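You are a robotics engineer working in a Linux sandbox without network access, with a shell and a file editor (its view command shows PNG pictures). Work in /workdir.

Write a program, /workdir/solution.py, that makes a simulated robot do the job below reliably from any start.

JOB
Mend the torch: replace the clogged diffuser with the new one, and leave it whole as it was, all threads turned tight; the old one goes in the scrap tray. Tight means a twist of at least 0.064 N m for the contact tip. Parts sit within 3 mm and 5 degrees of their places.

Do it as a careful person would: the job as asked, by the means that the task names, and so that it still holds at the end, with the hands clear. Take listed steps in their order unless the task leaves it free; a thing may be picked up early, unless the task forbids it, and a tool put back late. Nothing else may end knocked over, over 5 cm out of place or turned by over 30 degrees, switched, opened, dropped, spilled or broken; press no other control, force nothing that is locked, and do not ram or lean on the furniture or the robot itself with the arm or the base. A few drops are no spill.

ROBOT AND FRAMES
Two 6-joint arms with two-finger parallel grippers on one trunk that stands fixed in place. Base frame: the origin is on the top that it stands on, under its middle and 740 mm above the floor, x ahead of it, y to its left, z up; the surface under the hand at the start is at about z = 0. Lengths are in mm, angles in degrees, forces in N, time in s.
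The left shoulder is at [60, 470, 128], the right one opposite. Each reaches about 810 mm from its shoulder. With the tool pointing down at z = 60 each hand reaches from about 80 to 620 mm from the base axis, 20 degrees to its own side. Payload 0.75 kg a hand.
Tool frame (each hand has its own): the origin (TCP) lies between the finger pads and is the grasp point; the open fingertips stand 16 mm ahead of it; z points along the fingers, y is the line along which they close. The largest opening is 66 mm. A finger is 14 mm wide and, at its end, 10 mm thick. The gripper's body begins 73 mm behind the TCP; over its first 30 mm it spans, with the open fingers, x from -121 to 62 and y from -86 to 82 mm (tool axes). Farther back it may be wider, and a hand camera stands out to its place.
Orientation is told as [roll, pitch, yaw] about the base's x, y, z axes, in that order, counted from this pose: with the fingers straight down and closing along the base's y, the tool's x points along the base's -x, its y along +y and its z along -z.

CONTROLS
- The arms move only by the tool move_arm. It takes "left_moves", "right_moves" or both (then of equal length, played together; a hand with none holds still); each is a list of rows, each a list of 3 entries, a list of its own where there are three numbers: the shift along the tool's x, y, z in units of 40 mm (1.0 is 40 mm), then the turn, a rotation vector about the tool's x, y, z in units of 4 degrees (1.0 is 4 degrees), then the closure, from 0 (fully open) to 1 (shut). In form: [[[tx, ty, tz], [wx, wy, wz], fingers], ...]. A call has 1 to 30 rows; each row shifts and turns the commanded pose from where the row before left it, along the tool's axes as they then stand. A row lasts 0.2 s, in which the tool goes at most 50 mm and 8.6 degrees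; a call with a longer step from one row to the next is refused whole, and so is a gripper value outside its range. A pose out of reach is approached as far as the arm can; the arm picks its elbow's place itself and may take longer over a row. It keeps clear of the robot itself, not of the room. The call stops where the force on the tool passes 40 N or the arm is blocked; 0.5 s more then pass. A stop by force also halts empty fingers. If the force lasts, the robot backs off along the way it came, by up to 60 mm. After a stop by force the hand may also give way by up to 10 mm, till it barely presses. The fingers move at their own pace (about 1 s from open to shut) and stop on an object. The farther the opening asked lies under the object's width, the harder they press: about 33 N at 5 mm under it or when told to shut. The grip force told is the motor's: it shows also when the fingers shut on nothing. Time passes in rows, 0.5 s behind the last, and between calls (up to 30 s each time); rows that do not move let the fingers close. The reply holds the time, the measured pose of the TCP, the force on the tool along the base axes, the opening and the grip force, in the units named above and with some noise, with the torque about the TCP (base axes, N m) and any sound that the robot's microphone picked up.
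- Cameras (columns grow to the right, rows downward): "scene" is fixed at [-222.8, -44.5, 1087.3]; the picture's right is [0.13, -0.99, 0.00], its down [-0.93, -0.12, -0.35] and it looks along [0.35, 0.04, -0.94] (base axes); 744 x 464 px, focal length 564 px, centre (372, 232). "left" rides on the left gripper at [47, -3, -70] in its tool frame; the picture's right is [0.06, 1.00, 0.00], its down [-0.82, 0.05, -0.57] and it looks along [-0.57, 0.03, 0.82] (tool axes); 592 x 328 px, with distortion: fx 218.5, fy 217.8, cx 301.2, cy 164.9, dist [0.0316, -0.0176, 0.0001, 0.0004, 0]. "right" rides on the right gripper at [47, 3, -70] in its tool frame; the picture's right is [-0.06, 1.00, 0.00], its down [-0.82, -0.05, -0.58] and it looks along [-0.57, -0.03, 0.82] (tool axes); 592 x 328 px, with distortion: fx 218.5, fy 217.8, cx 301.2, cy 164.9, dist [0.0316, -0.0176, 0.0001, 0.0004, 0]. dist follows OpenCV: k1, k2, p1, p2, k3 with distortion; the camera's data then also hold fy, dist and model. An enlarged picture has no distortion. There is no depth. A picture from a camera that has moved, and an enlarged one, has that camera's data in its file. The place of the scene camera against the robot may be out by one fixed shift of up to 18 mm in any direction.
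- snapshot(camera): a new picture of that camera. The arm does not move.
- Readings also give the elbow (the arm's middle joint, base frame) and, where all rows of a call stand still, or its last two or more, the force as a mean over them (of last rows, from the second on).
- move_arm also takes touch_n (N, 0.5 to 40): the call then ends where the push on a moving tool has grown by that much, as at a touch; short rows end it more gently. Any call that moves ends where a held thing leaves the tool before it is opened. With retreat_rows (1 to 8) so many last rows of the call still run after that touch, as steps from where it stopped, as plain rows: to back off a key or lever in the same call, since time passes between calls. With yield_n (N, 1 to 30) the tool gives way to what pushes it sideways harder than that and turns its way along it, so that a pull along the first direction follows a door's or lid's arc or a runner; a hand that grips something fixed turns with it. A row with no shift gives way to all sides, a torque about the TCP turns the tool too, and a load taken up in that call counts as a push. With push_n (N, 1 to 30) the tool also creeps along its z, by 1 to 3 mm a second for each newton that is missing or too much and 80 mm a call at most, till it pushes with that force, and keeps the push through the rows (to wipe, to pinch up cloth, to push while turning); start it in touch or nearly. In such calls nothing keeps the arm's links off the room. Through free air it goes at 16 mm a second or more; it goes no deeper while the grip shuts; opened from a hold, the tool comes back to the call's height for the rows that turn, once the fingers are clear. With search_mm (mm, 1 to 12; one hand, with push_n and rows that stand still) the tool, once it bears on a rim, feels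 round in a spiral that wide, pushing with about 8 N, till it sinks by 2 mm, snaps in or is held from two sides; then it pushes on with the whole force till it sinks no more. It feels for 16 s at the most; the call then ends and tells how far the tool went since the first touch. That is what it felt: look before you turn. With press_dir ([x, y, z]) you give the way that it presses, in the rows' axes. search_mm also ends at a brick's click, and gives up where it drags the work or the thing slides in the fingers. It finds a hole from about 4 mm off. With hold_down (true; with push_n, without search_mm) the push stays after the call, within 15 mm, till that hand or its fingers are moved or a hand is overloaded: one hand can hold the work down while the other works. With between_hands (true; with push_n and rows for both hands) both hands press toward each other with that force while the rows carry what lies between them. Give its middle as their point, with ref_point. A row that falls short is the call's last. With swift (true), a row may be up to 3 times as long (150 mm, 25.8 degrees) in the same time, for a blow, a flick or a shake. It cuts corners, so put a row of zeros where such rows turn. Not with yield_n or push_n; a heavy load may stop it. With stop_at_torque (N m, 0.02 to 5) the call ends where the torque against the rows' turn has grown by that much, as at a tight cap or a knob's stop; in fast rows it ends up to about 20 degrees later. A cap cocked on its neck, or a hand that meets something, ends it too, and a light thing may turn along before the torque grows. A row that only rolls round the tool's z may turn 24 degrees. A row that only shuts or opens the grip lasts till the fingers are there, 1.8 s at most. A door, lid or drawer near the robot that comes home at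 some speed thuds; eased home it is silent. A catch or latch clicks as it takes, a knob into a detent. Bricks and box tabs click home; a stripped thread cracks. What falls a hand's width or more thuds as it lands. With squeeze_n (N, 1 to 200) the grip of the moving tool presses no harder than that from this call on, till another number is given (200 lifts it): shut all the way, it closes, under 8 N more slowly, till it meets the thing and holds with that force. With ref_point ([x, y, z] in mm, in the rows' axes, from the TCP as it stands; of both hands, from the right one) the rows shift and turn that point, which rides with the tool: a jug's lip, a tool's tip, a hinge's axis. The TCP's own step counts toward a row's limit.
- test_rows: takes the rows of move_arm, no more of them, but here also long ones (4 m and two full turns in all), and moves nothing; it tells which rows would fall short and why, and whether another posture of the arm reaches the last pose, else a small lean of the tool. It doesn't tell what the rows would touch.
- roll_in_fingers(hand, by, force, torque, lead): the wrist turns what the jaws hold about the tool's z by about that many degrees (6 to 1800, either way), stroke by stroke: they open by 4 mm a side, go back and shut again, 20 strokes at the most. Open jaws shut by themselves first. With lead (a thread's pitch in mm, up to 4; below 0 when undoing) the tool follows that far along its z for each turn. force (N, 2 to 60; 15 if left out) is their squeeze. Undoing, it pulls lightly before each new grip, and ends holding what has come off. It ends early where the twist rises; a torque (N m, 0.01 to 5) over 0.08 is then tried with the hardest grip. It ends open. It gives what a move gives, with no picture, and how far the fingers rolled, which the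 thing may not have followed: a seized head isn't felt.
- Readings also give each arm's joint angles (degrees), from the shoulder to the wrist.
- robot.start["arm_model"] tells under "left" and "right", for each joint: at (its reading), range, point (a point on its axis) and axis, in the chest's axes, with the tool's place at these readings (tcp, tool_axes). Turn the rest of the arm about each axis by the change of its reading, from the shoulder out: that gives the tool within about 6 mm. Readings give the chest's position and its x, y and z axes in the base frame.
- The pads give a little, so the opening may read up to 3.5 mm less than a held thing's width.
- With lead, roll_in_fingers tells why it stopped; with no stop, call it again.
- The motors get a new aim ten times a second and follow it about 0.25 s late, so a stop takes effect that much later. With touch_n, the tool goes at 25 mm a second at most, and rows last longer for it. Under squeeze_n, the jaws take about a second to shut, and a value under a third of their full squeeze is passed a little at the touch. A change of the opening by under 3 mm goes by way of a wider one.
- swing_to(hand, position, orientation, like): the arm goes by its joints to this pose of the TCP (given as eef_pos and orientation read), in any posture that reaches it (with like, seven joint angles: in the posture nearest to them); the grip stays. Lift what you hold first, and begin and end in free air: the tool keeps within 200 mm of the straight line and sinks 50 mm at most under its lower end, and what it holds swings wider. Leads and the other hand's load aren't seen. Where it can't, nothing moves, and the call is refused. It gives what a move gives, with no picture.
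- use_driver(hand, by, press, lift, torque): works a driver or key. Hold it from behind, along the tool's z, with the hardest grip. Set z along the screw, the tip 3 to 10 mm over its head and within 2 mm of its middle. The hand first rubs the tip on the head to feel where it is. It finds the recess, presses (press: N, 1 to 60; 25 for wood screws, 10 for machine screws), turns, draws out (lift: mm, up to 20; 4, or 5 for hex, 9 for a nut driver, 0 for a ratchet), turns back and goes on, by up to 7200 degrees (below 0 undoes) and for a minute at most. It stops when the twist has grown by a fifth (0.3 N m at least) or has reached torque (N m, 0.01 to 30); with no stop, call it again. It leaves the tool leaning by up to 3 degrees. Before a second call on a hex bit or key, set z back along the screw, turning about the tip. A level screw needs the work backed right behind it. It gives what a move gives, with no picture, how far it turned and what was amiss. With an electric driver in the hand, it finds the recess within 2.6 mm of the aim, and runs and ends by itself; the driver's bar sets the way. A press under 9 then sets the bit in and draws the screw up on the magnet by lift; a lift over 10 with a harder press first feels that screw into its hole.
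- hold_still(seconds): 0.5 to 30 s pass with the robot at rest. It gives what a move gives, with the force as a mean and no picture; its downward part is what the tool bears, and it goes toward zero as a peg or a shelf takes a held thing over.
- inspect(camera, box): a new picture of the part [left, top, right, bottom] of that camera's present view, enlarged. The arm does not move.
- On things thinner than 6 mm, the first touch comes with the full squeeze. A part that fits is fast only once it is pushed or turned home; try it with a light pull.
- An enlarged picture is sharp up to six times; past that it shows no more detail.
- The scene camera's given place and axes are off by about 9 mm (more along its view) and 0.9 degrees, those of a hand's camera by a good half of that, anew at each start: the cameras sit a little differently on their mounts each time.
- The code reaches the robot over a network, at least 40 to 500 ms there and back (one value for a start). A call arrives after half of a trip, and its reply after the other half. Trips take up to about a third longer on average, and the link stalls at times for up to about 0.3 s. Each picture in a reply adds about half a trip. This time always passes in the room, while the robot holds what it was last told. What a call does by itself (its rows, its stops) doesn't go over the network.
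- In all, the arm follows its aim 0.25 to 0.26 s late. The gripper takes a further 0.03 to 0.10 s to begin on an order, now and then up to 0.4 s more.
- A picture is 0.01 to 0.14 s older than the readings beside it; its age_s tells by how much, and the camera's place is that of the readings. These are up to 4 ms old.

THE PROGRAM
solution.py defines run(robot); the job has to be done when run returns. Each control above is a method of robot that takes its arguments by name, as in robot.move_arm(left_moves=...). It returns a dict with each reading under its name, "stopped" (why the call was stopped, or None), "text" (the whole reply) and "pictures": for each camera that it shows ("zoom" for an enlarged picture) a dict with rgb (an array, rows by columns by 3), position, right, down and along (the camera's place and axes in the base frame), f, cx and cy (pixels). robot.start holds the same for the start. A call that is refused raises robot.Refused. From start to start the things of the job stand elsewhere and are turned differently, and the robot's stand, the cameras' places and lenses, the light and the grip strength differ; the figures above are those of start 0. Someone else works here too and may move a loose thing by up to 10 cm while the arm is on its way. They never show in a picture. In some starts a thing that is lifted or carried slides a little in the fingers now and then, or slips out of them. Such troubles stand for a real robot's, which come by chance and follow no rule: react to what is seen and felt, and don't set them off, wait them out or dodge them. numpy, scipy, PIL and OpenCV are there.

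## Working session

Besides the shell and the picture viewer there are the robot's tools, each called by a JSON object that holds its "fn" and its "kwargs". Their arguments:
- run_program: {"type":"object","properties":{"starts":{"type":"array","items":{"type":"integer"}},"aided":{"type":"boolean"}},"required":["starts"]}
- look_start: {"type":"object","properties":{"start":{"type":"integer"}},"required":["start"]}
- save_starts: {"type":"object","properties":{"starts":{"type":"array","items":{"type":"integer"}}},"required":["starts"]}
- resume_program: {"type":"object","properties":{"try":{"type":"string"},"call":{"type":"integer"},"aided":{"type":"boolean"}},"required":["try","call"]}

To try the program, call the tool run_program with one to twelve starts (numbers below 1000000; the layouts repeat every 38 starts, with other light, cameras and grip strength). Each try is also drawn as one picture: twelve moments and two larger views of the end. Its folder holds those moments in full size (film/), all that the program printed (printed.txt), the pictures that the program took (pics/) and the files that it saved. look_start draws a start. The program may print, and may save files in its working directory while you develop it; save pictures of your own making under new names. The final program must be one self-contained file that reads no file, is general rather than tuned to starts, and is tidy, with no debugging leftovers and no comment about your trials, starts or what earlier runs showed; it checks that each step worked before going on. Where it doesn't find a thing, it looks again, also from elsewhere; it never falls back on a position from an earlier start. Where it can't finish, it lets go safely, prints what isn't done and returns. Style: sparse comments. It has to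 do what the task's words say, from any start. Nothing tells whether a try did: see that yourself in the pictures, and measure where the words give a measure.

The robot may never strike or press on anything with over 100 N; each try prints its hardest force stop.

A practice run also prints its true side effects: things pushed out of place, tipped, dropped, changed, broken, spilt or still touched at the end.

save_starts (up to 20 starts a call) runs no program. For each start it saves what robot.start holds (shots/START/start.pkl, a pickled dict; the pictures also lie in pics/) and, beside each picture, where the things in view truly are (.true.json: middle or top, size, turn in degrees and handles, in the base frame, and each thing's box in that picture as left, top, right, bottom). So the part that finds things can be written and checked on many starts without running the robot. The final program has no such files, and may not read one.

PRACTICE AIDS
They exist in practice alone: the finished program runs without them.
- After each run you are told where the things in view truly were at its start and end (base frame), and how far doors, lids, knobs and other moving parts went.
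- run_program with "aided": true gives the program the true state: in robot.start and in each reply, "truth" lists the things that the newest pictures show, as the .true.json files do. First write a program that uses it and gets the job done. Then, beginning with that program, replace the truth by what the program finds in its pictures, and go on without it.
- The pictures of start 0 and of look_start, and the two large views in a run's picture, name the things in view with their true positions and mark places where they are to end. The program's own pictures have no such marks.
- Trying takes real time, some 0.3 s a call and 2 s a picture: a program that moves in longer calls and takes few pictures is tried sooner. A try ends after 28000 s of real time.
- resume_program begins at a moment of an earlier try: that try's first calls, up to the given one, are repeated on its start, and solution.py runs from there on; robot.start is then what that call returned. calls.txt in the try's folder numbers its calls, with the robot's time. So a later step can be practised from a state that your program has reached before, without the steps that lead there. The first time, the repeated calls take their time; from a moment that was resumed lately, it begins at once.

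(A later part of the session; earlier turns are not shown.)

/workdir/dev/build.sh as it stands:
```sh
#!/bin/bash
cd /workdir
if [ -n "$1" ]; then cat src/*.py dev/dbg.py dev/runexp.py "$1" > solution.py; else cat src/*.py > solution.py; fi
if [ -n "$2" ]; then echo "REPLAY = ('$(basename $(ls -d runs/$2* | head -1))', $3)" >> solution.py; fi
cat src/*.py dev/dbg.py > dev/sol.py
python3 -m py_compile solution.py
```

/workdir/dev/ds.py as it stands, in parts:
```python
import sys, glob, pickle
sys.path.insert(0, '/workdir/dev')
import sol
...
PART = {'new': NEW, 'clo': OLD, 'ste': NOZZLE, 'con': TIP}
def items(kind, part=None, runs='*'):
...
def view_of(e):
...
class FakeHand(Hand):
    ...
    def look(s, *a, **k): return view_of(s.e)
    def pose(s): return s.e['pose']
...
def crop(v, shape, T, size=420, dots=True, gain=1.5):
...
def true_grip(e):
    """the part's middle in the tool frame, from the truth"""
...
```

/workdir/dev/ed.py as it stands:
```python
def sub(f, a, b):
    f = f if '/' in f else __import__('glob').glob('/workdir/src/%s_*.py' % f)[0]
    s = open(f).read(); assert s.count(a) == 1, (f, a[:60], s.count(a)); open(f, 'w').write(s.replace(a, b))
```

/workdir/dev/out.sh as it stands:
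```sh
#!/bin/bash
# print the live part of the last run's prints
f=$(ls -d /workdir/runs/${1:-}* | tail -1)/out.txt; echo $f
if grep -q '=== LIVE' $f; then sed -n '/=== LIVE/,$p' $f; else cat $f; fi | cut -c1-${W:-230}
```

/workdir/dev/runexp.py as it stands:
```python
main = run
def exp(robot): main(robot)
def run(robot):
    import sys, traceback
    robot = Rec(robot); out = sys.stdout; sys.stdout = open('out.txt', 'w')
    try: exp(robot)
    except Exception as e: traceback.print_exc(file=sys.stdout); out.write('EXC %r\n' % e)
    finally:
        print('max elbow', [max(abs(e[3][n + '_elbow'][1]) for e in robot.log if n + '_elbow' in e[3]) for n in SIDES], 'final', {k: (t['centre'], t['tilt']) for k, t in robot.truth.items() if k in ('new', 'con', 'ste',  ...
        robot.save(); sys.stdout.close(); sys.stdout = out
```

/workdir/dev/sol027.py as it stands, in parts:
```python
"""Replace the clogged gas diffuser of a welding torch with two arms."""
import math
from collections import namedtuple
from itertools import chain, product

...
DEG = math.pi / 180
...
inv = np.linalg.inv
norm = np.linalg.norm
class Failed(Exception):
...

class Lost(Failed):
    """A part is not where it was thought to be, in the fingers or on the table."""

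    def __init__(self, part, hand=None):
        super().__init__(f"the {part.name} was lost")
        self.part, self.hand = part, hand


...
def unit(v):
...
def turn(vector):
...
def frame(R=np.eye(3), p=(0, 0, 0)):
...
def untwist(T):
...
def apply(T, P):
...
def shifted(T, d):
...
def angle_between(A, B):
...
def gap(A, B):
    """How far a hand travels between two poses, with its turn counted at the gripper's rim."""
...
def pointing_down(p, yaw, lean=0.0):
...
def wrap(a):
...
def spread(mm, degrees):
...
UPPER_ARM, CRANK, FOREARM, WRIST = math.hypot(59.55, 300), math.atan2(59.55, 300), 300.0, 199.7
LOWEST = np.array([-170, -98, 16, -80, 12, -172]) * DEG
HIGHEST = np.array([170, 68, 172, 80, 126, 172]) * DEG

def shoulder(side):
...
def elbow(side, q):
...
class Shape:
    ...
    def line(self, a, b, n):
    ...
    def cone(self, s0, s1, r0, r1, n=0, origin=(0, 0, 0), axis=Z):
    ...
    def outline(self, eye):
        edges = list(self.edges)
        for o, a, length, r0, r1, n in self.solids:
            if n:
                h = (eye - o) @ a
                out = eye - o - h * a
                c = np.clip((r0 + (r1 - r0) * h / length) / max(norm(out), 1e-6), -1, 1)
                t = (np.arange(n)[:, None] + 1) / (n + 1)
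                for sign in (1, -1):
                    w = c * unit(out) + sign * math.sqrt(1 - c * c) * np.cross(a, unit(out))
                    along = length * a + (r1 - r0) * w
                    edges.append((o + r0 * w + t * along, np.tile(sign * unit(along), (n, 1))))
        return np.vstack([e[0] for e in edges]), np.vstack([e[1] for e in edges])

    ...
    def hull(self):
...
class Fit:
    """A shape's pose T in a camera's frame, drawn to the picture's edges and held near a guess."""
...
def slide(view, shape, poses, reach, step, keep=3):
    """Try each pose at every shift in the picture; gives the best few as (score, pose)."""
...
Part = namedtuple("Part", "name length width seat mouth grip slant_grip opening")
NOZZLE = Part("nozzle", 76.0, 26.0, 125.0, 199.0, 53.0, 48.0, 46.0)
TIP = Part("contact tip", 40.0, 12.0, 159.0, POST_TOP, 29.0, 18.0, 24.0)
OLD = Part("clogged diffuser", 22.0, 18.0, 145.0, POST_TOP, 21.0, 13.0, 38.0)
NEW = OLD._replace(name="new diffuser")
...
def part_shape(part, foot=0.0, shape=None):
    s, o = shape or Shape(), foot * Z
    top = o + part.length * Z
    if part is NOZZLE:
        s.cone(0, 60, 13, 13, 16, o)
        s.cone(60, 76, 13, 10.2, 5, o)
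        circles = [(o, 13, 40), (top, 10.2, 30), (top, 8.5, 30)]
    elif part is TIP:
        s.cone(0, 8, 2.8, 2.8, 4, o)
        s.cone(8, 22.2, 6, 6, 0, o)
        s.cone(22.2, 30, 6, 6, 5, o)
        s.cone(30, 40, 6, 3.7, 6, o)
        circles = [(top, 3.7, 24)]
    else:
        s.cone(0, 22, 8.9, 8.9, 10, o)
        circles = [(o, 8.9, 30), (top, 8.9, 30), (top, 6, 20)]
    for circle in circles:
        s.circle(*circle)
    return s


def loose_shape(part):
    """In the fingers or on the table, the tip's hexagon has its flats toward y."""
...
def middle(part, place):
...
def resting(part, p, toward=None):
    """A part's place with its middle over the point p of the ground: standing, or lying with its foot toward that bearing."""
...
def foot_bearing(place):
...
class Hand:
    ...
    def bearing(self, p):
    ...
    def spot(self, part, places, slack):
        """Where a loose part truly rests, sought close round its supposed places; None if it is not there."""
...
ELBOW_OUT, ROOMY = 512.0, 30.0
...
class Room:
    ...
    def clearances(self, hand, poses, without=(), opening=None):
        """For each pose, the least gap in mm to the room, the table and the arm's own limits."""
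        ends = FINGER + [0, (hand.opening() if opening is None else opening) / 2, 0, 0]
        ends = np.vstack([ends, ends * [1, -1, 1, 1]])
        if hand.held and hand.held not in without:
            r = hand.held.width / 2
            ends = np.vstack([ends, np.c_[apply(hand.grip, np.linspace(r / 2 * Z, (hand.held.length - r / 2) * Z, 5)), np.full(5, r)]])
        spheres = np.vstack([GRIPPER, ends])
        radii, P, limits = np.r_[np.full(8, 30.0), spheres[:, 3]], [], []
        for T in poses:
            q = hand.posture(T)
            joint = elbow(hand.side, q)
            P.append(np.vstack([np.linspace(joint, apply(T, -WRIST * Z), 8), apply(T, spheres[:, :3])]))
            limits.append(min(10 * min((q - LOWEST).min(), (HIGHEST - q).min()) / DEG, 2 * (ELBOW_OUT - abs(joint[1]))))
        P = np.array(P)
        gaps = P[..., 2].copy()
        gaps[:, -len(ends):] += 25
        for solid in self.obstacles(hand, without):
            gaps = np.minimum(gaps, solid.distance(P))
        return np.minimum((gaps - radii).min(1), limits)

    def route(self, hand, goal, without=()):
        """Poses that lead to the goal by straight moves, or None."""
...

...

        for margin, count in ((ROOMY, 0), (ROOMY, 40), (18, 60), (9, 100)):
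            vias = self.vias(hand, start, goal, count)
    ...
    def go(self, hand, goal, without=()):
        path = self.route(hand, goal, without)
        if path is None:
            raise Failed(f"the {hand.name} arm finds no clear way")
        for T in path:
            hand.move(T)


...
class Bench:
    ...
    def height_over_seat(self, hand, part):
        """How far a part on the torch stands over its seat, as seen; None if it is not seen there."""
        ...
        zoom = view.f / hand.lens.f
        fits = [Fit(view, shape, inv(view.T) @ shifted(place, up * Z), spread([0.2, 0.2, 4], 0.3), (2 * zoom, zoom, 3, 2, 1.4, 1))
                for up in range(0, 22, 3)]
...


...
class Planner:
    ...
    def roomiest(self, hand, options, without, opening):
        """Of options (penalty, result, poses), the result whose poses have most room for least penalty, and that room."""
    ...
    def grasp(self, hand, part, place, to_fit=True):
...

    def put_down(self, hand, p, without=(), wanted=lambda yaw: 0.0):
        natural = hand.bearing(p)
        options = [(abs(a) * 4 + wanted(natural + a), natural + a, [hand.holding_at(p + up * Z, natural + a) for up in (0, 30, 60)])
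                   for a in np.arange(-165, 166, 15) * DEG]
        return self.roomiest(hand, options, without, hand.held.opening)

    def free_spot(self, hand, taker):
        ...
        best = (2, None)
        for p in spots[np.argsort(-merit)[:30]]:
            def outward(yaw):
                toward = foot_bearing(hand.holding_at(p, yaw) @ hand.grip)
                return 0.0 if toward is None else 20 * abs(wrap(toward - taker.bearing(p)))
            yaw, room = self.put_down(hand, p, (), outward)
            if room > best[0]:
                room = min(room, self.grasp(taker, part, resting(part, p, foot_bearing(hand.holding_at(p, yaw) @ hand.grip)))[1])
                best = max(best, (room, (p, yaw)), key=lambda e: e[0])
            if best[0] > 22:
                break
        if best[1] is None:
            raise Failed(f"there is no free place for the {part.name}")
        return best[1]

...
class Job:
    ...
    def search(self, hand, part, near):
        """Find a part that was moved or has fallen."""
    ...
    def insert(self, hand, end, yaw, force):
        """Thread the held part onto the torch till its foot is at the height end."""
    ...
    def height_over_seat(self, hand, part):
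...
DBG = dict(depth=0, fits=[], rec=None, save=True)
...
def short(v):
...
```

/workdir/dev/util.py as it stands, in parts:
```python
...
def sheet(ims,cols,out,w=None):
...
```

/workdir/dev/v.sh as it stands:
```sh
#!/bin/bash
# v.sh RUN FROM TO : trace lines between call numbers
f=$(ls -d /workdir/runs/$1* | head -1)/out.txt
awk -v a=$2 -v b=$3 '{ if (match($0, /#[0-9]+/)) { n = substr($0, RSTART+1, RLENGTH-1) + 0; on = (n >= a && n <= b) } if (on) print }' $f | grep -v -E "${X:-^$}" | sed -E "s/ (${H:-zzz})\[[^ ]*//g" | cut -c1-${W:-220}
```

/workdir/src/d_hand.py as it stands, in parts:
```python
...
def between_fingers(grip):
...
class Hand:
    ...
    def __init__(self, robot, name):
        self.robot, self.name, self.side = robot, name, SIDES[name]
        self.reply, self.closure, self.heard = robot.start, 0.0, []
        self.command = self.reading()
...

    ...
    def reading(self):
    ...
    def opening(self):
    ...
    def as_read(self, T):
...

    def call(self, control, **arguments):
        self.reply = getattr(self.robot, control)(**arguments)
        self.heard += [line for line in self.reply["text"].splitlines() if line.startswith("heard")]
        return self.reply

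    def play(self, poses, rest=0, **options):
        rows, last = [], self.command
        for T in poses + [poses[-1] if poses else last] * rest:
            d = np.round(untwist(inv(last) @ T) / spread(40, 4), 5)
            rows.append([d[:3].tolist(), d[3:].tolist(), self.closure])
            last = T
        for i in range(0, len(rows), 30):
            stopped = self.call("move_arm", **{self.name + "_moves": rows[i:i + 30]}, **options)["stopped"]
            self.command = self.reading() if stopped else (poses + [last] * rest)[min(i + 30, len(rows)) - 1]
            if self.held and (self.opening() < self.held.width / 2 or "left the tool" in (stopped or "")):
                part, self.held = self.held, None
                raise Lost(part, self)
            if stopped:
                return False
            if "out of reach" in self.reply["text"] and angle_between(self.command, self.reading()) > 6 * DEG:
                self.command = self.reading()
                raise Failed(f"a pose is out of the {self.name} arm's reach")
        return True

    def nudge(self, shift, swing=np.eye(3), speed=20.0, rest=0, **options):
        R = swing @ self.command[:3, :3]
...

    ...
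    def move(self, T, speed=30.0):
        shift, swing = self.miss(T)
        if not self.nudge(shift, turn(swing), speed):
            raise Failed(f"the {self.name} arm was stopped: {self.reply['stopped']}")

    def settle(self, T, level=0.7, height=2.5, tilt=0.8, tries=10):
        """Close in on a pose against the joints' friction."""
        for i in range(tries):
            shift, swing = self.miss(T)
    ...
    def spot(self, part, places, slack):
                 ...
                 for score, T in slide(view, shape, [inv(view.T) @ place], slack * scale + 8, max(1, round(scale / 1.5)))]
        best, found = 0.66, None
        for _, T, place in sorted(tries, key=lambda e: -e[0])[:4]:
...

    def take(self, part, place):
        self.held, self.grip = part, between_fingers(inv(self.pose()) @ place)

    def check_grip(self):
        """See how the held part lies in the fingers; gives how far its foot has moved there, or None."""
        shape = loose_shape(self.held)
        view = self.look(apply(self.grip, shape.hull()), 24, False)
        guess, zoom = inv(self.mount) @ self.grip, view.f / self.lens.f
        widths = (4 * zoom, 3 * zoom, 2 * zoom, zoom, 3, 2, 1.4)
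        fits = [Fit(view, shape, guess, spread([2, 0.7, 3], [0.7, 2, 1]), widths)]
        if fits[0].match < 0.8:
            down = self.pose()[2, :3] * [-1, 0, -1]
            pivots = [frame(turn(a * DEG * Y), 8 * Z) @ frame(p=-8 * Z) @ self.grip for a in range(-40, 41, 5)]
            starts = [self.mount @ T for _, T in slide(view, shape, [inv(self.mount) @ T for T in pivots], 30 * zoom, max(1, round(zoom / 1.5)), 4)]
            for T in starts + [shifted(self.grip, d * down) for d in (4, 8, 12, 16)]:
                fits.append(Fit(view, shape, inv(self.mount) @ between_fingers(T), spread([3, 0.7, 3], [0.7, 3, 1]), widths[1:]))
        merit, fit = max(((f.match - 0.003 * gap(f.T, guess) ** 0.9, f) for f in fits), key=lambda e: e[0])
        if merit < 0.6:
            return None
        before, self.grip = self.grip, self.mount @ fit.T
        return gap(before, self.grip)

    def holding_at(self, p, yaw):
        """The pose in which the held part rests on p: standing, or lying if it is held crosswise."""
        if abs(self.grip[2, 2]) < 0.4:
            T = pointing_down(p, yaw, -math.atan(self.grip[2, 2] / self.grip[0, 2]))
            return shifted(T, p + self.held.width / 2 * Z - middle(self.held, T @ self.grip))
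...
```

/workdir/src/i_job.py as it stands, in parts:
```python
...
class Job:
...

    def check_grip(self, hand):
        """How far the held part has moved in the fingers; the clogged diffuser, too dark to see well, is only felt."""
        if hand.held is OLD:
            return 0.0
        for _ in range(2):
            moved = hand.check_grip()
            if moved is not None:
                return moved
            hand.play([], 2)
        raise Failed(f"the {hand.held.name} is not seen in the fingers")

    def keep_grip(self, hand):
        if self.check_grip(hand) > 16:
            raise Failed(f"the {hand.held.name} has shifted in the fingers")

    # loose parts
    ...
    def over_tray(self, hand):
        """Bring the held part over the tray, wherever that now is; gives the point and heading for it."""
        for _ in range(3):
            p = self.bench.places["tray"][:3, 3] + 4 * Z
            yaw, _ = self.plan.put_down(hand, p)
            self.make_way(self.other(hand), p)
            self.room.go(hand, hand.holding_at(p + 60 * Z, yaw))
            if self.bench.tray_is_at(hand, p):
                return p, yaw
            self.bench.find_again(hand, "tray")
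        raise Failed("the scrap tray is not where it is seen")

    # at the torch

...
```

```bash
cd /workdir && python3 - <<'EOF'
import sys; sys.path.insert(0, '/workdir/dev')
from ed import sub
sub('c', "circles = [(o, 13, 40), (top, 10.2, 30), (top, 8.5, 30)]", "circles = [(o, 13, 30), (o + 60 * Z, 13, 16), (top, 10.35, 32), (top, 8.45, 32)]")
sub('c', '''        s.cone(0, 22, 8.9, 8.9, 10, o)
        circles = [(o, 8.9, 30), (top, 8.9, 30), (top, 6, 20)]
''', '''        s.cone(0.5, 21.5, 9, 9, 10, o)
        circles = [(o + 0.5 * Z, 9, 30), (top - 0.5 * Z, 9, 24), (top, 8.55, 24), (top, 6.1, 16), (top - Z, 5.1, 20)]
''')
sub('c', "s.cone(60, 76, 13, 10.2, 5, o)", "s.cone(60, 76, 13, 10.35, 5, o)")
sub('b', '''            if n:
                h = (eye - o) @ a
                out = eye - o - h * a
                c = np.clip((r0 + (r1 - r0) * h / length) / max(norm(out), 1e-6), -1, 1)
                t = ''', '''            h = (eye - o) @ a
            out = eye - o - h * a
            c = (r0 + (r1 - r0) * h / length) / max(norm(out), 1e-6)
            if n and abs(c) < 0.8:
                t = ''')
s = open('/workdir/src/d_hand.py').read()
a, b = s.index('    def take(self'), s.index('    def holding_at')
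s = s[:a] + '''    def take(self, part, place):
        self.held = part
        self.grip = self.first_grip = between_fingers(inv(self.pose()) @ place)

    def check_grip(self):
        """See how the held part lies in the fingers, slid or swung; gives how far it has moved there."""
        shape, eye = loose_shape(self.held), inv(self.mount)
        slid = [self.first_grip @ frame(p=-d * Z) for d in np.arange(-4, self.held.length - self.held.grip + 12, 2.0)]
        view = self.look(np.vstack([apply(T, shape.hull()) for T in (slid[0], slid[-1], self.grip)]), 12, False)
        zoom = view.f / self.lens.f

        def best_of(grips, doubt):
            fits = [Fit(view, shape, eye @ T, doubt, (2 * zoom, zoom, 3, 2, 1.4)) for T in grips]
            return max(((f.match - 0.012 * gap(self.mount @ f.T, self.grip) ** 0.6, self.mount @ f.T) for f in fits), key=lambda e: e[0])

        merit, grip = best_of(slid, spread([0.7, 0.5, 1.2], [0.7, 1.2, 1]))
        if merit < 0.72:
            swung = [eye @ frame(turn(a * DEG * Y), 8 * Z) @ frame(p=(dz - 8) * Z) @ self.grip for a in range(-45, 46, 5) for dz in (0, 12)]
            starts = [between_fingers(self.mount @ T) for _, T in slide(view, shape, swung, 30 * zoom, max(1, round(zoom / 1.5)), 8)]
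            other_merit, other_grip = best_of(starts + [self.grip], spread([3, 0.5, 3], [0.7, 3, 1]))
            if other_merit > max(merit + 0.08, 0.6):
                merit, grip, self.first_grip = other_merit, other_grip, between_fingers(other_grip)
        before, self.grip = self.grip, grip if merit > 0.5 else self.grip
        return gap(before, self.grip)

''' + s[b:]
open('/workdir/src/d_hand.py', 'w').write(s)
sub('d', "best, found = 0.66, None", "best, found = 0.58 if len(places) == 1 else 0.68, None")
EOF
dev/build.sh dev/e0.py; cat > dev/t9.py <<'EOF'
from ds import *
import time
np.set_printoptions(precision=2)
for part in sys.argv[1:]:
    E, M, t0, last = [], [], time.time(), None
    for e in items('grip', part):
        key = (e['run'], e['hold'])
        if key != last: grip = first = e['anchor']; last = key
        h = FakeHand(e); h.grip, h.first_grip = grip, first; DBG['fits'] = []
        moved = h.check_grip(); grip, first = h.grip, h.first_grip; m = max(f.match for _, _, f in DBG['fits']); M.append(m)
        err = middle(h.held, grip) - true_grip(e); near = norm((e['pose'][:3, 3] - e['torch'][:3, 3])[:2]) < 25
        if near and e['pose'][2, 2] > -0.9: near = False
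        if near: E.append(err)
        if m < 0.78 or (near and norm(err) > 2.5) or moved > 5: print(e['run'][4:], e['n'], 'm%.2f' % m, 'moved %.1f' % moved, grip[:3, 3], np.degrees(grip[:2, 2]), 'err', err, near)
    print(part, len(M), 'match', np.percentile(M, [0, 10, 50]), 'err', np.mean(E, 0), np.std(E, 0), 't', (time.time() - t0) / len(M))
EOF
cd dev; (python3 t9.py new con > /tmp/a.txt 2>&1 &); python3 t9.py ste; sleep 5; cat /tmp/a.txt
```

```text
start20 41 m0.90 moved 6.8 [-1.65 -0.   51.14] [2.63 0.14] err [0.66 0.02 0.44] True
start22 540 m0.94 moved 28.2 [-0.02 -0.66 74.68] [2.25 0.54] err [2.22 1.51 0.85] False
ste 113 match [0.86 0.88 0.93] err [ 0.14 -0.05  0.42] [0.65 0.47 0.54] t 0.29483351454270623
start25 397 m0.83 moved 5.6 [-12.24  -0.07  21.87] [41.55 -0.01] err [-1.45  0.57 -1.  ] False
start25 404 m0.92 moved 7.3 [-10.94  -0.04  20.59] [39.7   0.13] err [-0.95 -0.38  0.67] False
new 77 match [0.8  0.85 0.91] err [-0.51  0.08  0.9 ] [0.32 0.34 0.53] t 0.12484546141190962
start11 271 m0.96 moved 5.5 [ 0.81 -0.14 29.22] [1.18 0.12] err [ 0.44  0.14 -0.75] True
start21 171 m0.96 moved 4.6 [ 0.44  0.15 27.83] [-1.71 -0.34] err [-3.48  1.12  0.98] True
start21 249 m0.96 moved 7.9 [ 1.48 -0.02 24.88] [ 0.56 -0.34] err [-2.74  2.6  -3.32] False
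start29 267 m0.99 moved 2.4 [-0.86 -0.19 29.78] [-0.75  0.27] err [-0.93  0.98  2.31] True
con 64 match [0.91 0.95 0.99] err [-0.73  0.33  0.5 ] [0.79 0.44 0.66] t 0.2329804114997387
```

```bash
cd /workdir/dev && cat > t10.py <<'EOF'
from ds import *
np.set_printoptions(precision=2)
class B(Bench):
    def __init__(s, e): s.torch = e['torch']
if sys.argv[1] == 'spot':
  for part in ('new', 'ste', 'clo'):
    M, E = [], []
    for e in items('spot', part):
        h = FakeHand(e); DBG['fits'] = []; r = h.spot(PART[part], e['places'], e['slack']); m = max([f.match for _, _, f in DBG['fits']], default=0)
        t = e['truth'][0] - e['ttorch'] * [1, 1, 0] + e['torch'][:3, 3]
        there = norm((middle(PART[part], e['places'][0]) - t)[:2]) < e['slack'] + 12
        err = None if r is None else middle(PART[part], r) - t
        if there and r is not None:
            M.append(m)
            if e['result'] is not None: E.append((r - e['result'])[:2, 3])
        if there != (r is not None) or (there and m < 0.75) or (not there and m > 0.6): print(e['run'][4:], e['n'], len(e['places']), 'there', there, 'm%.2f' % m, err)
    print(part, len(M), np.percentile(M, [0, 10, 50]), np.abs(E).max(0))
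else:
  for part in ('new', 'ste', 'con'):
    E, M = [], []
    for e in items('seat', part):
        h = FakeHand(e); DBG['fits'] = []; r = B(e).height_over_seat(h, PART[part]); M.append(max(f.match for _, _, f in DBG['fits']))
        E.append(np.nan if r is None else r - (e['truth'][0][2] - PART[part].seat - PART[part].length / 2))
    print(part, np.percentile(M, [0, 10, 50]), np.sort(E))
EOF
(python3 t10.py seat > /tmp/a.txt 2>&1 &); python3 t10.py spot; cat /tmp/a.txt; cd ..;  H='con|clo|ste' X='sight|route|spot = None' dev/v.sh 027_start25 331 470 | cut -c1-200 | head -44
```

```text
start18 286 16 there False m0.62 None
new 70 [0.81 0.85 0.92] [2.21 1.14]
start11 60 1 there True m0.70 [-0.44 -1.55  0.  ]
start16 56 1 there True m0.65 [-2.33  1.99  0.  ]
start20 58 1 there True m0.71 [3.48 0.57 0.  ]
start20 378 1 there True m0.75 [ 1.37 -1.09  0.  ]
start21 381 1 there True m0.71 [10.52 -4.37  0.  ]
start22 530 1 there True m0.75 [-1.2   0.17  0.  ]
start27 417 1 there True m0.73 [ 0.8  -0.04  0.  ]
start9 392 1 there True m0.75 [2.19 2.79 0.  ]
ste 100 [0.65 0.76 0.84] [1.   0.49]
clo 21 [0.82 0.86 0.9 ] [0.42 0.22]
new [0.34 0.88 0.93] [-1.25 -0.95 -0.92 -0.9  -0.75 -0.71 -0.7  -0.58 -0.51 -0.49 -0.48 -0.47 -0.46 -0.43 -0.43 -0.4  -0.35 -0.33 -0.27 -0.04   nan]
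ste [0.63 0.67 0.76] [-2.05 -1.24 -0.97 -0.74 -0.59  0.    0.2   0.38  0.54  0.87  1.1   1.13  1.21  1.31  1.33  1.33  1.34  1.39  1.56  1.67]
con [0.91 0.93 0.97] [-3.1  -2.84 -2.79 -2.68 -2.67 -2.62 -2.58 -2.54 -2.53 -2.48 -2.36 -2.29 -2.1  -1.92 -1.31 -1.18 -1.16 -1.15 -1.09 -0.96 -0.86 -0.67 -0.65 -0.64 -0.47 -0.45 -0.32 -0.31 -0.31 -0.21 -0.09 -0.04 -0.02  0.02  0.02  0.06  0.09  0.17  0.28  0.29]
#331 > slip_on(r,new diffuser,5.00) t=415
  #332 check_grip = 5.93 |  m0.71/75 new[139,-11,228]/27 grip [-19.5   0.9  31.2] [25.6  0.1]
  #332 heading_at_torch = (0.34,30.20) |  
  #332 > insert(r,145.00,0.34,5.00) t=415
    #335 check_grip = 4.08 |  m0.65/75 new[140,-12,228]/27 grip [-17.7   0.1  28.3] [25.8  0.1]
    #357 lower = -7.20 | r [133.7  -7.  170.7] yaw 20 tilt [-24.6  -8.8] sup 3.7 tz -0.01 w 17.0 foot [136.2  -5.7 137.5] 
  #361 height_over_seat = None |  m0.36/85 new[-1,-120,9]/90
#361 slip_on raised Lost('the new diffuser was lost')
#361 > search(r,new diffuser,[181.9  -3.5 205.7]) t=442
  #361 note(new diffuser,None) = None |  
  #365 > find(r,new diffuser,[181.9  -3.5 205.7]) t=450
    #366 strays = ([ 165.2 -105.9   10. ],[176.1 -20.8  10. ],[163.2  12.2  10. ]) |  
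  #371 > find(r,new diffuser,[181.9  -3.5 205.7]) t=456
    #372 strays = ([   0.6 -121.2   10. ],[ -42.4 -161.3   10. ],[-29.9 402.2  10. ],[-50.  318.5  10. ],[-48. 162.  10.],[176.9 580.8  10. ]) |  
    #373 spot = [  11.8 -118.7    9. ]@-78/90 | r [213.7 -66.1 235. ] yaw 121 tilt [-1.   0.2] sup -1.0 tz -0.01 w 65.8 m0.92/66 new[-1,-120,9]/90
    #374 spot = [  11.9 -118.7    9. ]@-78/90 | r [213.7 -66.1 235. ] yaw 121 tilt [-1.   0.2] sup -1.0 tz -0.01 w 65.8 m0.92/66 new[-1,-120,9]/90
    #381 spot = [   8.7 -114.3    9. ]@-77/90 | r [  12.9 -169.3  169.1] yaw 99 tilt [ 0.7 -0.2] sup 0.5 tz -0.02 w 65.8 m0.90/67 new[-1,-120,9]/90
    #381 note(new diffuser,[   8.7 -114.3    9. ]@-77/90) = None |  
#381 > slip_on(r,new diffuser,5.00) t=464
  #381 grasp = (([   8.7 -114.3    9. ]@-77/90,[ -11.8 -119.    17. ]@13/45),23.26) |  
  #381 > pick(r,new diffuser,[   8.7 -114.3    9. ]@-77/90,[ -11.8 -119.    17. ]@13/45) t=464
    #384 spot = [   9.  -113.3    9. ]@-77/90 | r [ -54.  -132.5   63.5] yaw 13 tilt [40.7  9.3] sup -0.4 tz 0.07 w 37.5 m0.90/86 new[-1,-120,9]/90
    #387 spot = [   8.6 -113.8    9. ]@-77/90 | r [ -35.  -122.6   41.8] yaw 13 tilt [39.2  9.8] sup 2.6 tz -0.14 w 37.5 m0.79/86 new[-1,-120,9]/90
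    #392 spot = [   8.7 -114.     9. ]@-78/90 | r [ -15.4 -119.5   20.1] yaw 13 tilt [39.4  9.3] sup 1.6 tz -0.06 w 37.5 m0.80/84 new[-1,-120,9]/90
    #394 lower = 0.64 | r [ -15.5 -119.6   17.7] yaw 13 tilt [39.4  9.3] sup 5.8 tz -0.19 w 38.1 
    #395 grip = None | r [ -14.7 -119.2   17.8] yaw 13 tilt [39.6  9.4] sup 6.5 tz 0.08 w 16.3 foot [   8.6 -113.7    9. ] 
    #395 note(new diffuser,None) = None |  
    #397 check_grip = 5.21 |  m0.84/64 new[-18,-129,33]/89 grip [-12.2  -0.1  21.7] [41.4  0.1]
  #398 check_grip = 0.26 |  m0.84/64 new[-19,-129,33]/89 grip [-12.3  -0.1  21.7] [41.4  0.2]
  #398 heading_at_torch = (-0.70,30.20) |  
  #398 > insert(r,145.00,-0.70,5.00) t=484
    #404 check_grip = 2.14 |  m0.85/67 new[143,-10,211]/178 grip [-11.8  -0.   21.4] [40.9  0. ]
    #420 lower = -2.35 | r [149.  -10.9 166. ] yaw -41 tilt [-31.3  26.8] sup 4.9 tz -0.11 w 16.4 foot [143.5  -6.3 142.6] 
  #424 height_over_seat = -0.86 |  m0.81/85 new[145,-10,156]/180
#424 > screw_in_tip(l) t=516
  #426 check_grip = 0.66 |  m0.97/72 new[145,-10,156]/180 grip [-0.3  0.1 27.4] [-0.1 -0.3]
  #426 heading_at_torch = (-2.44,49.70) |  
  #426 > insert(l,163.00,-0.35,4.00) t=518
    #433 check_grip = 0.25 |  m0.97/74 new[145,-10,156]/180 grip [-0.3  0.1 27.4] [-0.1 -0.3]
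    #455 lower = -0.32 | l [143.8  -6.6 190.1] yaw -20 tilt [ 0.  -0.4] sup -0.9 tz 0.05 w 11.4 foot [144.1  -6.9 162.7] 
  #458 comes_free = False | l [143.1  -7.3 189.7] yaw -140 tilt [-0.3  0.9] sup 7.7 tz -0.02 w 11.5 foot [142.8  -7.2 162.3] 
  #460 > screw_home(l) t=565
    #460 heading_at_torch = (-2.44,63.50) |  
    #462 height_over_seat = 1.16 |  m0.98/46 new[145,-10,156]/180
```

```bash
cd /workdir/dev && cat > t6.py <<'EOF'
from ds import *
ims = []
for e in items('spot', 'new', '027_start25'):
    if e['n'] in (204, 203, 384, 387, 392) and e['result'] is not None: v = view_of(e); ims.append(crop(v, loose_shape(NEW), inv(v.T) @ e['result'], 300, False, 1.1))
for e in items('seat', 'new', '027_start25'):
    if e['n'] == 424: v = view_of(e); ims.append(crop(v, loose_shape(NEW), inv(v.T) @ shifted(e['torch'], 145 * Z), 300, False, 1.1))
for r in ('027_start20', '027_start19', '027_start29'):
  for e in items('seat', 'new', r):
    v = view_of(e); ims.append(crop(v, loose_shape(NEW), inv(v.T) @ shifted(e['torch'], 145 * Z), 300, False, 1.1))
sheet(ims[:8], 4, '/workdir/pics/t.png', 300)
EOF
python3 t6.py; cat > e7.py <<'EOF'
def exp(robot):
    job = Job(robot); h = job.hands[1]
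    def test(path):
        rows, last = [], h.command
        for T in path:
            d = np.round(untwist(inv(last) @ T) / spread(40, 4), 5); rows.append([d[:3].tolist(), d[3:].tolist(), 0]); last = T
        r = robot.test_rows(right_moves=rows); return r
    r = test([pointing_down((200, -250, 300), 0.7)]); print({k: v for k, v in r.items() if k != 'pictures'})
    print(test([pointing_down((200, -250, 300), 0.7), pointing_down((200, 100, 380), 1.2), pointing_down((200, -250, 300), 0.7)])['text'])
    print(test([pointing_down((60, -200, 250), 1.5), pointing_down((-140, 30, 250), 1.5), pointing_down((60, -200, 250), 1.5)])['text'])
    print(test([pointing_down((200, -200, 250), 1.5), pointing_down((200, -200, 250), 3.0), pointing_down((200, -200, 250), 4.5)])['text'])
    out = []
    rng = np.random.default_rng(0); h.closure = 0
    while len(out) < 260:
        p = np.r_[rng.uniform(-200, 160), rng.uniform(-220, 20), rng.uniform(20, 300)]; yaw = h.bearing(p) + rng.uniform(-150, 150) * DEG
        T = pointing_down(p, yaw); c = job.room.clearances(h, [T], ('other arm',))[0]
        if not -10 < c < 45: continue
        A = pointing_down(np.r_[p[:2] - 200 * unit(p[:2] - shoulder(1)[:2]) * min(1, (norm(p[:2] - shoulder(1)[:2]) - 230) / 200), 250], h.bearing(p))
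        B = pointing_down(A[:3, 3], yaw); C = pointing_down(np.r_[A[:2, 3], p[2]], yaw)
        out.append((T, c, test([A, B, C, T])['text']))
    pickle.dump(out, open('mast.pkl', 'wb'))
EOF
cd ..; dev/build.sh dev/e7.py
```

```text
(no output)
```

{"fn": "run_program", "kwargs": {"starts": [26], "aided": true}}

```text
start 26: the program crashed; ended at 29 s after 264 calls; force stops 0; side effects: none; picture: runs/028_start26/film.png
truly, at the start (base frame, mm): new diffuser middle [156.0, 32.0, 11.0], turned 97.0 degrees; steel gas nozzle middle [55.0, 10.0, 163.0], turned 90.0 degrees; scrap tray top [173.0, 174.0, 4.0], turned 137.0 degrees; scrap tray middle [173.0, 174.0, 15.0], turned 137.0 degrees
truly, at the end (base frame, mm): new diffuser middle [156.0, 32.0, 11.0], turned 97.0 degrees; steel gas nozzle middle [55.0, 10.0, 163.0], turned 90.0 degrees; scrap tray top [173.0, 174.0, 4.0], turned 137.0 degrees; scrap tray middle [173.0, 174.0, 15.0], turned 137.0 degrees
Traceback (most recent call last):
  File "solution.py", line 1784, in run
    print('max elbow', [max(abs(e[3][n + '_elbow'][1]) for e in robot.log if n + '_elbow' in e[3]) for n in SIDES], 'final', {k: (t['centre'], t['tilt']) for k, t in robot.truth.items() if k in ('new', 'con', 'ste', 'clo')})
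                        ~~~^^^^^^^^^^^^^^^^^^^^^^^^^^^^^^^^^^^^^^^^^^^^^^^^^^^^^^^^^^^^^^^^^^^^^^^
ValueError: max() iterable argument is empty
```

```bash
cd /workdir && W=700 dev/out.sh 028 | head -20
```

```text
/workdir/runs/028_start26/out.txt
{'stopped': None, 'text': 'every row is in reach', 'every row is in reach': '', 'truth': [{'name': 'new diffuser', 'centre': [156.0, 32.0, 11.0], 'size': [18.0, 18.0, 22.0], 'yaw': 97.0, 'tilt': 0, 'foot_top_z': [0.0, 22.0]}, {'name': 'steel gas nozzle', 'centre': [55.0, 10.0, 163.0], 'size': [26.0, 26.0, 76.0], 'yaw': 90.0, 'tilt': 0, 'foot_top_z': [125.0, 201.0]}, {'name': 'scrap tray', 'top': [173.0, 174.0, 4.0], 'size': [120.0, 90.0], 'yaw': 137.0}, {'name': 'scrap tray', 'centre': [173.0, 174.0, 15.0], 'size': [130.0, 100.0, 30.0], 'yaw': 137.0, 'tilt': 0, 'foot_top_z': [0.0, 30.0]}]}
right hand would fall short: row 2, 3 (row 2: joint 5 at its end (1 is at the shoulder); short by 163.0 mm and 13.0 degrees; another posture of the arm reaches the last pose)
right hand would fall short: row 2, 3 (row 2: the arm would meet the robot's body; short by 140.0 mm and 0.0 degrees; another posture of the arm reaches the last pose)
right hand would fall short: row 3 (row 3: joint 6 at its end (1 is at the shoulder); short by 2.0 mm and 20.0 degrees; another posture of the arm reaches the last pose)
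```

View /workdir/pics/t.png

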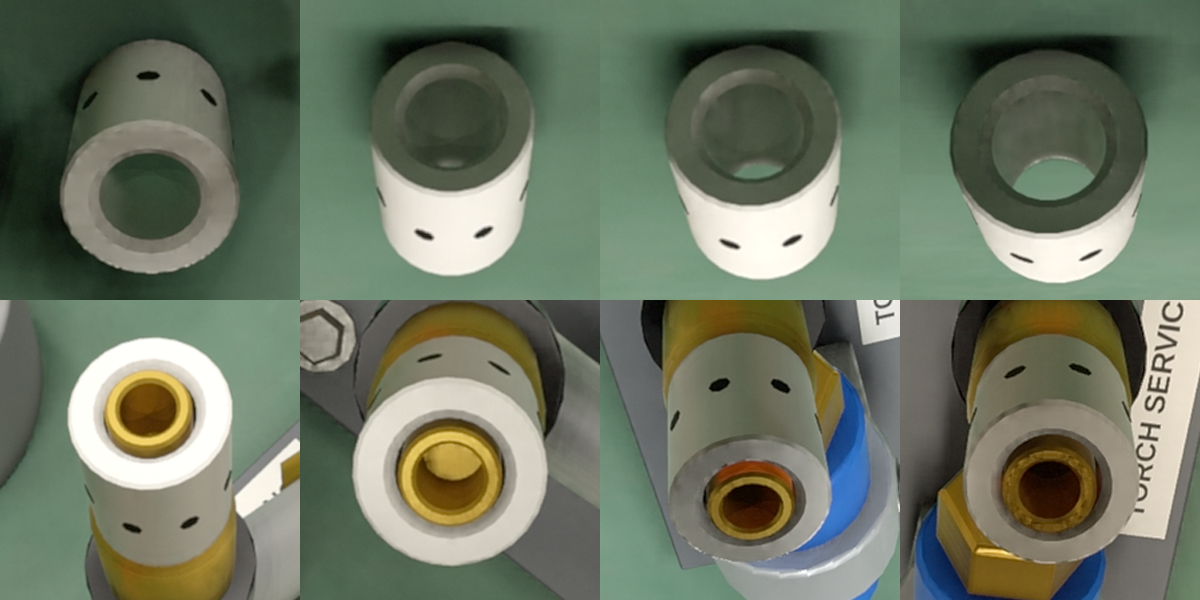

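```bash
cd /workdir && sed -i "s/max(abs(e\[3\]\[n + '_elbow'\]\[1\]) for e in robot.log if n + '_elbow' in e\[3\])/max([0] + [abs(e[3][n + '_elbow'][1]) for e in robot.log if n + '_elbow' in e[3]])/" dev/runexp.py && cd dev && cat > t11.py <<'EOF'
from ds import *
import re
out = pickle.load(open('/workdir/runs/028_start26/mast.pkl', 'rb'))
bad = [(c, T, t) for T, c, t in out if 'row 4:' in t and 'body' in t]; ok = [(c, T) for T, c, t in out if 'every' in t]
print(len(out), len(bad), len(ok), [t[30:90] for T, c, t in out if 'every' not in t and not ('row 4:' in t and 'body' in t)][:4])
print('bad', np.sort([c for c, _, _ in bad]).round().astype(int)); print('ok', np.sort([c for c, _ in ok]).round().astype(int)[:60])
for c, T, t in sorted(bad, key=lambda e: -e[0])[:10]: print('%.0f' % c, short(T), re.search(r'short by [^;]*', t).group(0))
EOF
python3 t11.py
```

```text
260 18 242 []
bad [-10  -9  -9  -8  -8  -7  -6  -6  -4  -4  -3  -2   2   5   6  27  30  35]
ok [-10  -9  -8  -8  -7  -6  -6  -6  -5  -4  -4  -4  -4  -4  -2  -2  -2  -2  -2  -2  -2  -1  -1  -1  -1   0   0   0   0   0   1   1   1   2   2   2   2   2   2   3   3   3   3   4   4   4   5   5   5   5   6   6   6   7   8   8   8   8   8   8]
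35 [-171.7    8.7   71.3]@60 short by 146.0 mm and 0.0 degrees
30 [-177.2  -32.8  128.3]@57 short by 102.0 mm and 0.0 degrees
27 [-176.5  -19.6  126.9]@65 short by 118.0 mm and 0.0 degrees
6 [ 51.5 -21.4 172.5]@138 short by 62.0 mm and 0.0 degrees
5 [-127.2    5.1   46.5]@-37 short by 75.0 mm and 0.0 degrees
2 [-172.   -70.1  270.9]@80 short by 77.0 mm and 0.0 degrees
-2 [-173.5   13.6  180.4]@67 short by 164.0 mm and 0.0 degrees
-3 [-151.4  -46.8  167.1]@60 short by 95.0 mm and 0.0 degrees
-4 [ 24.6 -77.9 115.3]@36 short by 4.0 mm and 0.0 degrees
-4 [ 40.4  10.  279.2]@167 short by 44.0 mm and 0.0 degrees
```

```bash
cd /workdir && python3 - <<'EOF'
import sys; sys.path.insert(0, '/workdir/dev')
from ed import sub
sub('a', "import math\n", "import math\nimport re\n")
sub('a', "LOWEST = np.array([-170, -98, 16, -80, 12, -172]) * DEG\nHIGHEST = np.array([170, 68, 172, 80, 126, 172]) * DEG", "LOWEST = np.array([-170, -98, 14, -80, 12, -172]) * DEG\nHIGHEST = np.array([170, 68, 165, 80, 125, 172]) * DEG")
sub('c', 'Part("nozzle", 76.0, 26.0, 125.0, 199.0, 53.0, 48.0, 46.0)', 'Part("nozzle", 76.0, 26.0, 125.0, 199.0, 45.0, 45.0, 46.0)')
s = open('/workdir/src/d_hand.py').read()
a, b = s.index('    def play(self'), s.index('    def nudge')
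s = s[:a] + '''    def play(self, poses, rest=0, **options):
        """Command the poses row by row; False where the call was stopped or a row was out of reach."""
        poses = poses + [poses[-1] if poses else self.command] * rest
        for i in range(0, len(poses), 30):
            chunk = poses[i:i + 30]
            steps = [np.round(untwist(inv(A) @ B) / spread(40, 4), 5).tolist() for A, B in zip([self.command] + chunk, chunk)]
            reply = self.call("move_arm", **{self.name + "_moves": [[d[:3], d[3:], self.closure] for d in steps]}, **options)
            short = re.search(r"out of reach.*?row (\\d+)", reply["text"])
            self.command = chunk[min(int(short[1]), len(chunk)) - 1] if short else chunk[-1]
            if reply["stopped"] or short and angle_between(self.command, self.reading()) > 4 * DEG:
                self.command = self.reading()
            if self.held and (self.opening() < self.held.width / 2 or "left the tool" in (reply["stopped"] or "")):
                part, self.held = self.held, None
                raise Lost(part, self)
            if reply["stopped"] or short:
                return False
        return True

''' + s[b:]
open('/workdir/src/d_hand.py', 'w').write(s)
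sub('d', '''        if not self.nudge(shift, turn(swing), speed):
            raise Failed(f"the {self.name} arm was stopped: {self.reply['stopped']}")
''', '''        if not self.nudge(shift, turn(swing), speed):
            if self.reply["stopped"]:
                raise Failed(f"the {self.name} arm was stopped")
            if gap(self.as_read(T), self.reading()) > 25:
                raise OutOfReach(f"the {self.name} arm does not reach that far")
''')
sub('d', "self.reply, self.closure, self.heard = robot.start, 0.0, []", "self.reply, self.closure = robot.start, 0.0")
sub('d', '''    def call(self, control, **arguments):
        self.reply = getattr(self.robot, control)(**arguments)
        self.heard += [line for line in self.reply["text"].splitlines() if line.startswith("heard")]
        return self.reply

''', '')
sub('d', 'reply = self.call("move_arm", **{', 'self.reply = reply = self.robot.move_arm(**{')
sub('a', '''class Lost(Failed):''', '''class OutOfReach(Failed):
    pass


class Lost(Failed):''')
sub('e', '''            joint = elbow(hand.side, q)
            P.append(np.vstack([np.linspace(joint, apply(T, -WRIST * Z), 8), apply(T, spheres[:, :3])]))
            limits.append(min(10 * min((q - LOWEST).min(), (HIGHEST - q).min()) / DEG, 2 * (ELBOW_OUT - abs(joint[1]))))
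''', '''            joint, wrist = elbow(hand.side, q), apply(T, -WRIST * Z)
            P.append(np.vstack([np.linspace(joint, wrist, 8), apply(T, spheres[:, :3])]))
            spare = min((q - LOWEST).min(), (HIGHEST - q).min()) / DEG
            slack = UPPER_ARM + FOREARM - math.dist(wrist, shoulder(hand.side))
            limits.append(min(20 + 2 * spare if spare > 0 else 10 * spare, 22 + slack, 2 * (ELBOW_OUT - abs(joint[1]))))
''')
sub('e', "for margin, count in ((ROOMY, 0), (ROOMY, 40), (18, 60), (9, 100)):", "for margin, count in ((ROOMY, 0), (ROOMY, 40), (ROOMY, 90), (20, 70), (12, 100)):")
sub('e', '''        path = self.route(hand, goal, without)
        if path is None:
            raise Failed(f"the {hand.name} arm finds no clear way")
        for T in path:
            hand.move(T)
''', '''        for _ in range(3):
            path = self.route(hand, goal, without)
            if path is not None:
                try:
                    for T in path:
                        hand.move(T)
                    return
                except OutOfReach:
                    hand.nudge(25 * unit(shoulder(hand.side) - hand.pose()[:3, 3]) * [1, 1, 0])
        raise Failed(f"the {hand.name} arm finds no clear way")
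''')
sub('h', '''    def put_down(self, hand, p, without=(), wanted=lambda yaw: 0.0):
        natural = hand.bearing(p)
        options = [(abs(a) * 4 + wanted(natural + a), natural + a, [hand.holding_at(p + up * Z, natural + a) for up in (0, 30, 60)])
                   for a in np.arange(-165, 166, 15) * DEG]
        return self.roomiest(hand, options, without, hand.held.opening)
''', '''    def put_down(self, hand, p, widest=165, wanted=lambda yaw: 0.0):
        natural = hand.bearing(p)
        options = [(abs(a) * 4 + wanted(natural + a), natural + a, [hand.holding_at(p + up * Z, natural + a) for up in (0, 30, 60)])
                   for a in np.arange(-widest, widest + 1, 15) * DEG]
        return self.roomiest(hand, options, (), hand.held.opening)
''')
sub('h', '''        for p in spots[np.argsort(-merit)[:30]]:
            def outward(yaw):
                toward = foot_bearing(hand.holding_at(p, yaw) @ hand.grip)
                return 0.0 if toward is None else 20 * abs(wrap(toward - taker.bearing(p)))
            yaw, room = self.put_down(hand, p, (), outward)
            if room > best[0]:
                room = min(room, self.grasp(taker, part, resting(part, p, foot_bearing(hand.holding_at(p, yaw) @ hand.grip)))[1])
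                best = max(best, (room, (p, yaw)), key=lambda e: e[0])
            if best[0] > 22:
                break
''', '''        for p in spots[np.argsort(-merit)[:min(80, (merit > -500).sum())]]:
            def toward(yaw):
                return foot_bearing(hand.holding_at(p, yaw) @ hand.grip)

            if toward(0) is None:
                yaw, room = self.put_down(hand, p, 60)
            else:
                yaw, room = self.put_down(hand, p, 135, lambda yaw: 20 * abs(wrap(toward(yaw) - taker.bearing(p))))
            if room > best[0] and (taker is not hand or toward(yaw) is not None):
                room = min(room, self.grasp(taker, part, resting(part, p, toward(yaw)))[1])
            best = max(best, (room, (p, yaw)), key=lambda e: e[0])
            if best[0] > 22:
                break
''')
sub('i', '''        """How far the held part has moved in the fingers; the clogged diffuser, too dark to see well, is only felt."""
        if hand.held is OLD:
            return 0.0
        for _ in range(2):
            moved = hand.check_grip()
            if moved is not None:
                return moved
            hand.play([], 2)
        raise Failed(f"the {hand.held.name} is not seen in the fingers")

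    def keep_grip(self, hand):
        if self.check_grip(hand) > 16:
            raise Failed(f"the {hand.held.name} has shifted in the fingers")
''', '''        """Plans that were made for a hold are given up once that hold has changed much."""
        if hand.check_grip() > 16:
            raise Failed(f"the {hand.held.name} has shifted in the fingers")
''')
s = open('/workdir/src/i_job.py').read().replace('self.check_grip(hand)', 'hand.check_grip()').replace('def check_grip(self, hand)', 'def keep_grip(self, hand)')
open('/workdir/src/i_job.py', 'w').write(s)
sub('d', '''        shape, eye = loose_shape(self.held), inv(self.mount)
''', '''        if self.held is OLD:  # too dark to be seen well, and needs no exact place
            return 0.0
        shape, eye = loose_shape(self.held), inv(self.mount)
''')
sub('g', "spread([0.2, 0.2, 4], 0.3), (2 * zoom", "spread([0.3, 0.3, 3], [1.2, 1.2, 0.3]), (2 * zoom")
EOF
dev/build.sh dev/e0.py; cd dev; python3 t10.py seat; cat sv.py
```

```text
new [0.3  0.89 0.93] [-1.14 -1.04 -1.03 -0.97 -0.77 -0.74 -0.73 -0.61 -0.61 -0.56 -0.53 -0.46 -0.44 -0.39 -0.39 -0.38 -0.37 -0.35 -0.29  0.06   nan]
ste [0.67 0.68 0.78] [-2.5  -1.53 -0.66 -0.59  0.2   0.23  0.47  0.64  0.65  0.9   1.28  1.34  1.4   1.45  1.46  1.48  1.53  1.56  1.59  1.66]
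con [0.89 0.93 0.98] [-2.26 -2.23 -2.12 -2.09 -2.04 -2.04 -2.02 -1.89 -1.83 -1.83 -1.81 -1.78 -1.75 -1.62 -1.49 -1.38 -1.3  -1.17 -1.17 -1.14 -1.07 -1.04 -0.82 -0.78 -0.69 -0.57 -0.35 -0.33 -0.32  0.03  0.04  0.07  0.07  0.1   0.39  0.46  0.56  0.68  0.71  1.89]
import sys,glob; sys.path.insert(0,'/workdir/dev')
from util import *; from sol import *
def survey_data(pat='022'):
    for d in sorted(glob.glob('/workdir/runs/'+pat+'*')):
        start,log=pickle.load(open(d+'/log.pkl','rb'))
        TR={}
        for r in [start]+[e[3] for e in log]:
            for t in r.get('truth',[]):
                if 'centre' in t: TR[t['name']]=t
        out=[]; last=start
        for e in log:
            if 'left_eef_pos' in e[3]: last=e[3]
            if e[0]=='snapshot' and e[1]['camera']!='scene': out.append((e[1]['camera'],last,e[3]))
        yield d[-7:],start,TR,out
class Still:
    def __init__(s,start): s.start=start
    def snapshot(s,camera): return s.pic
```

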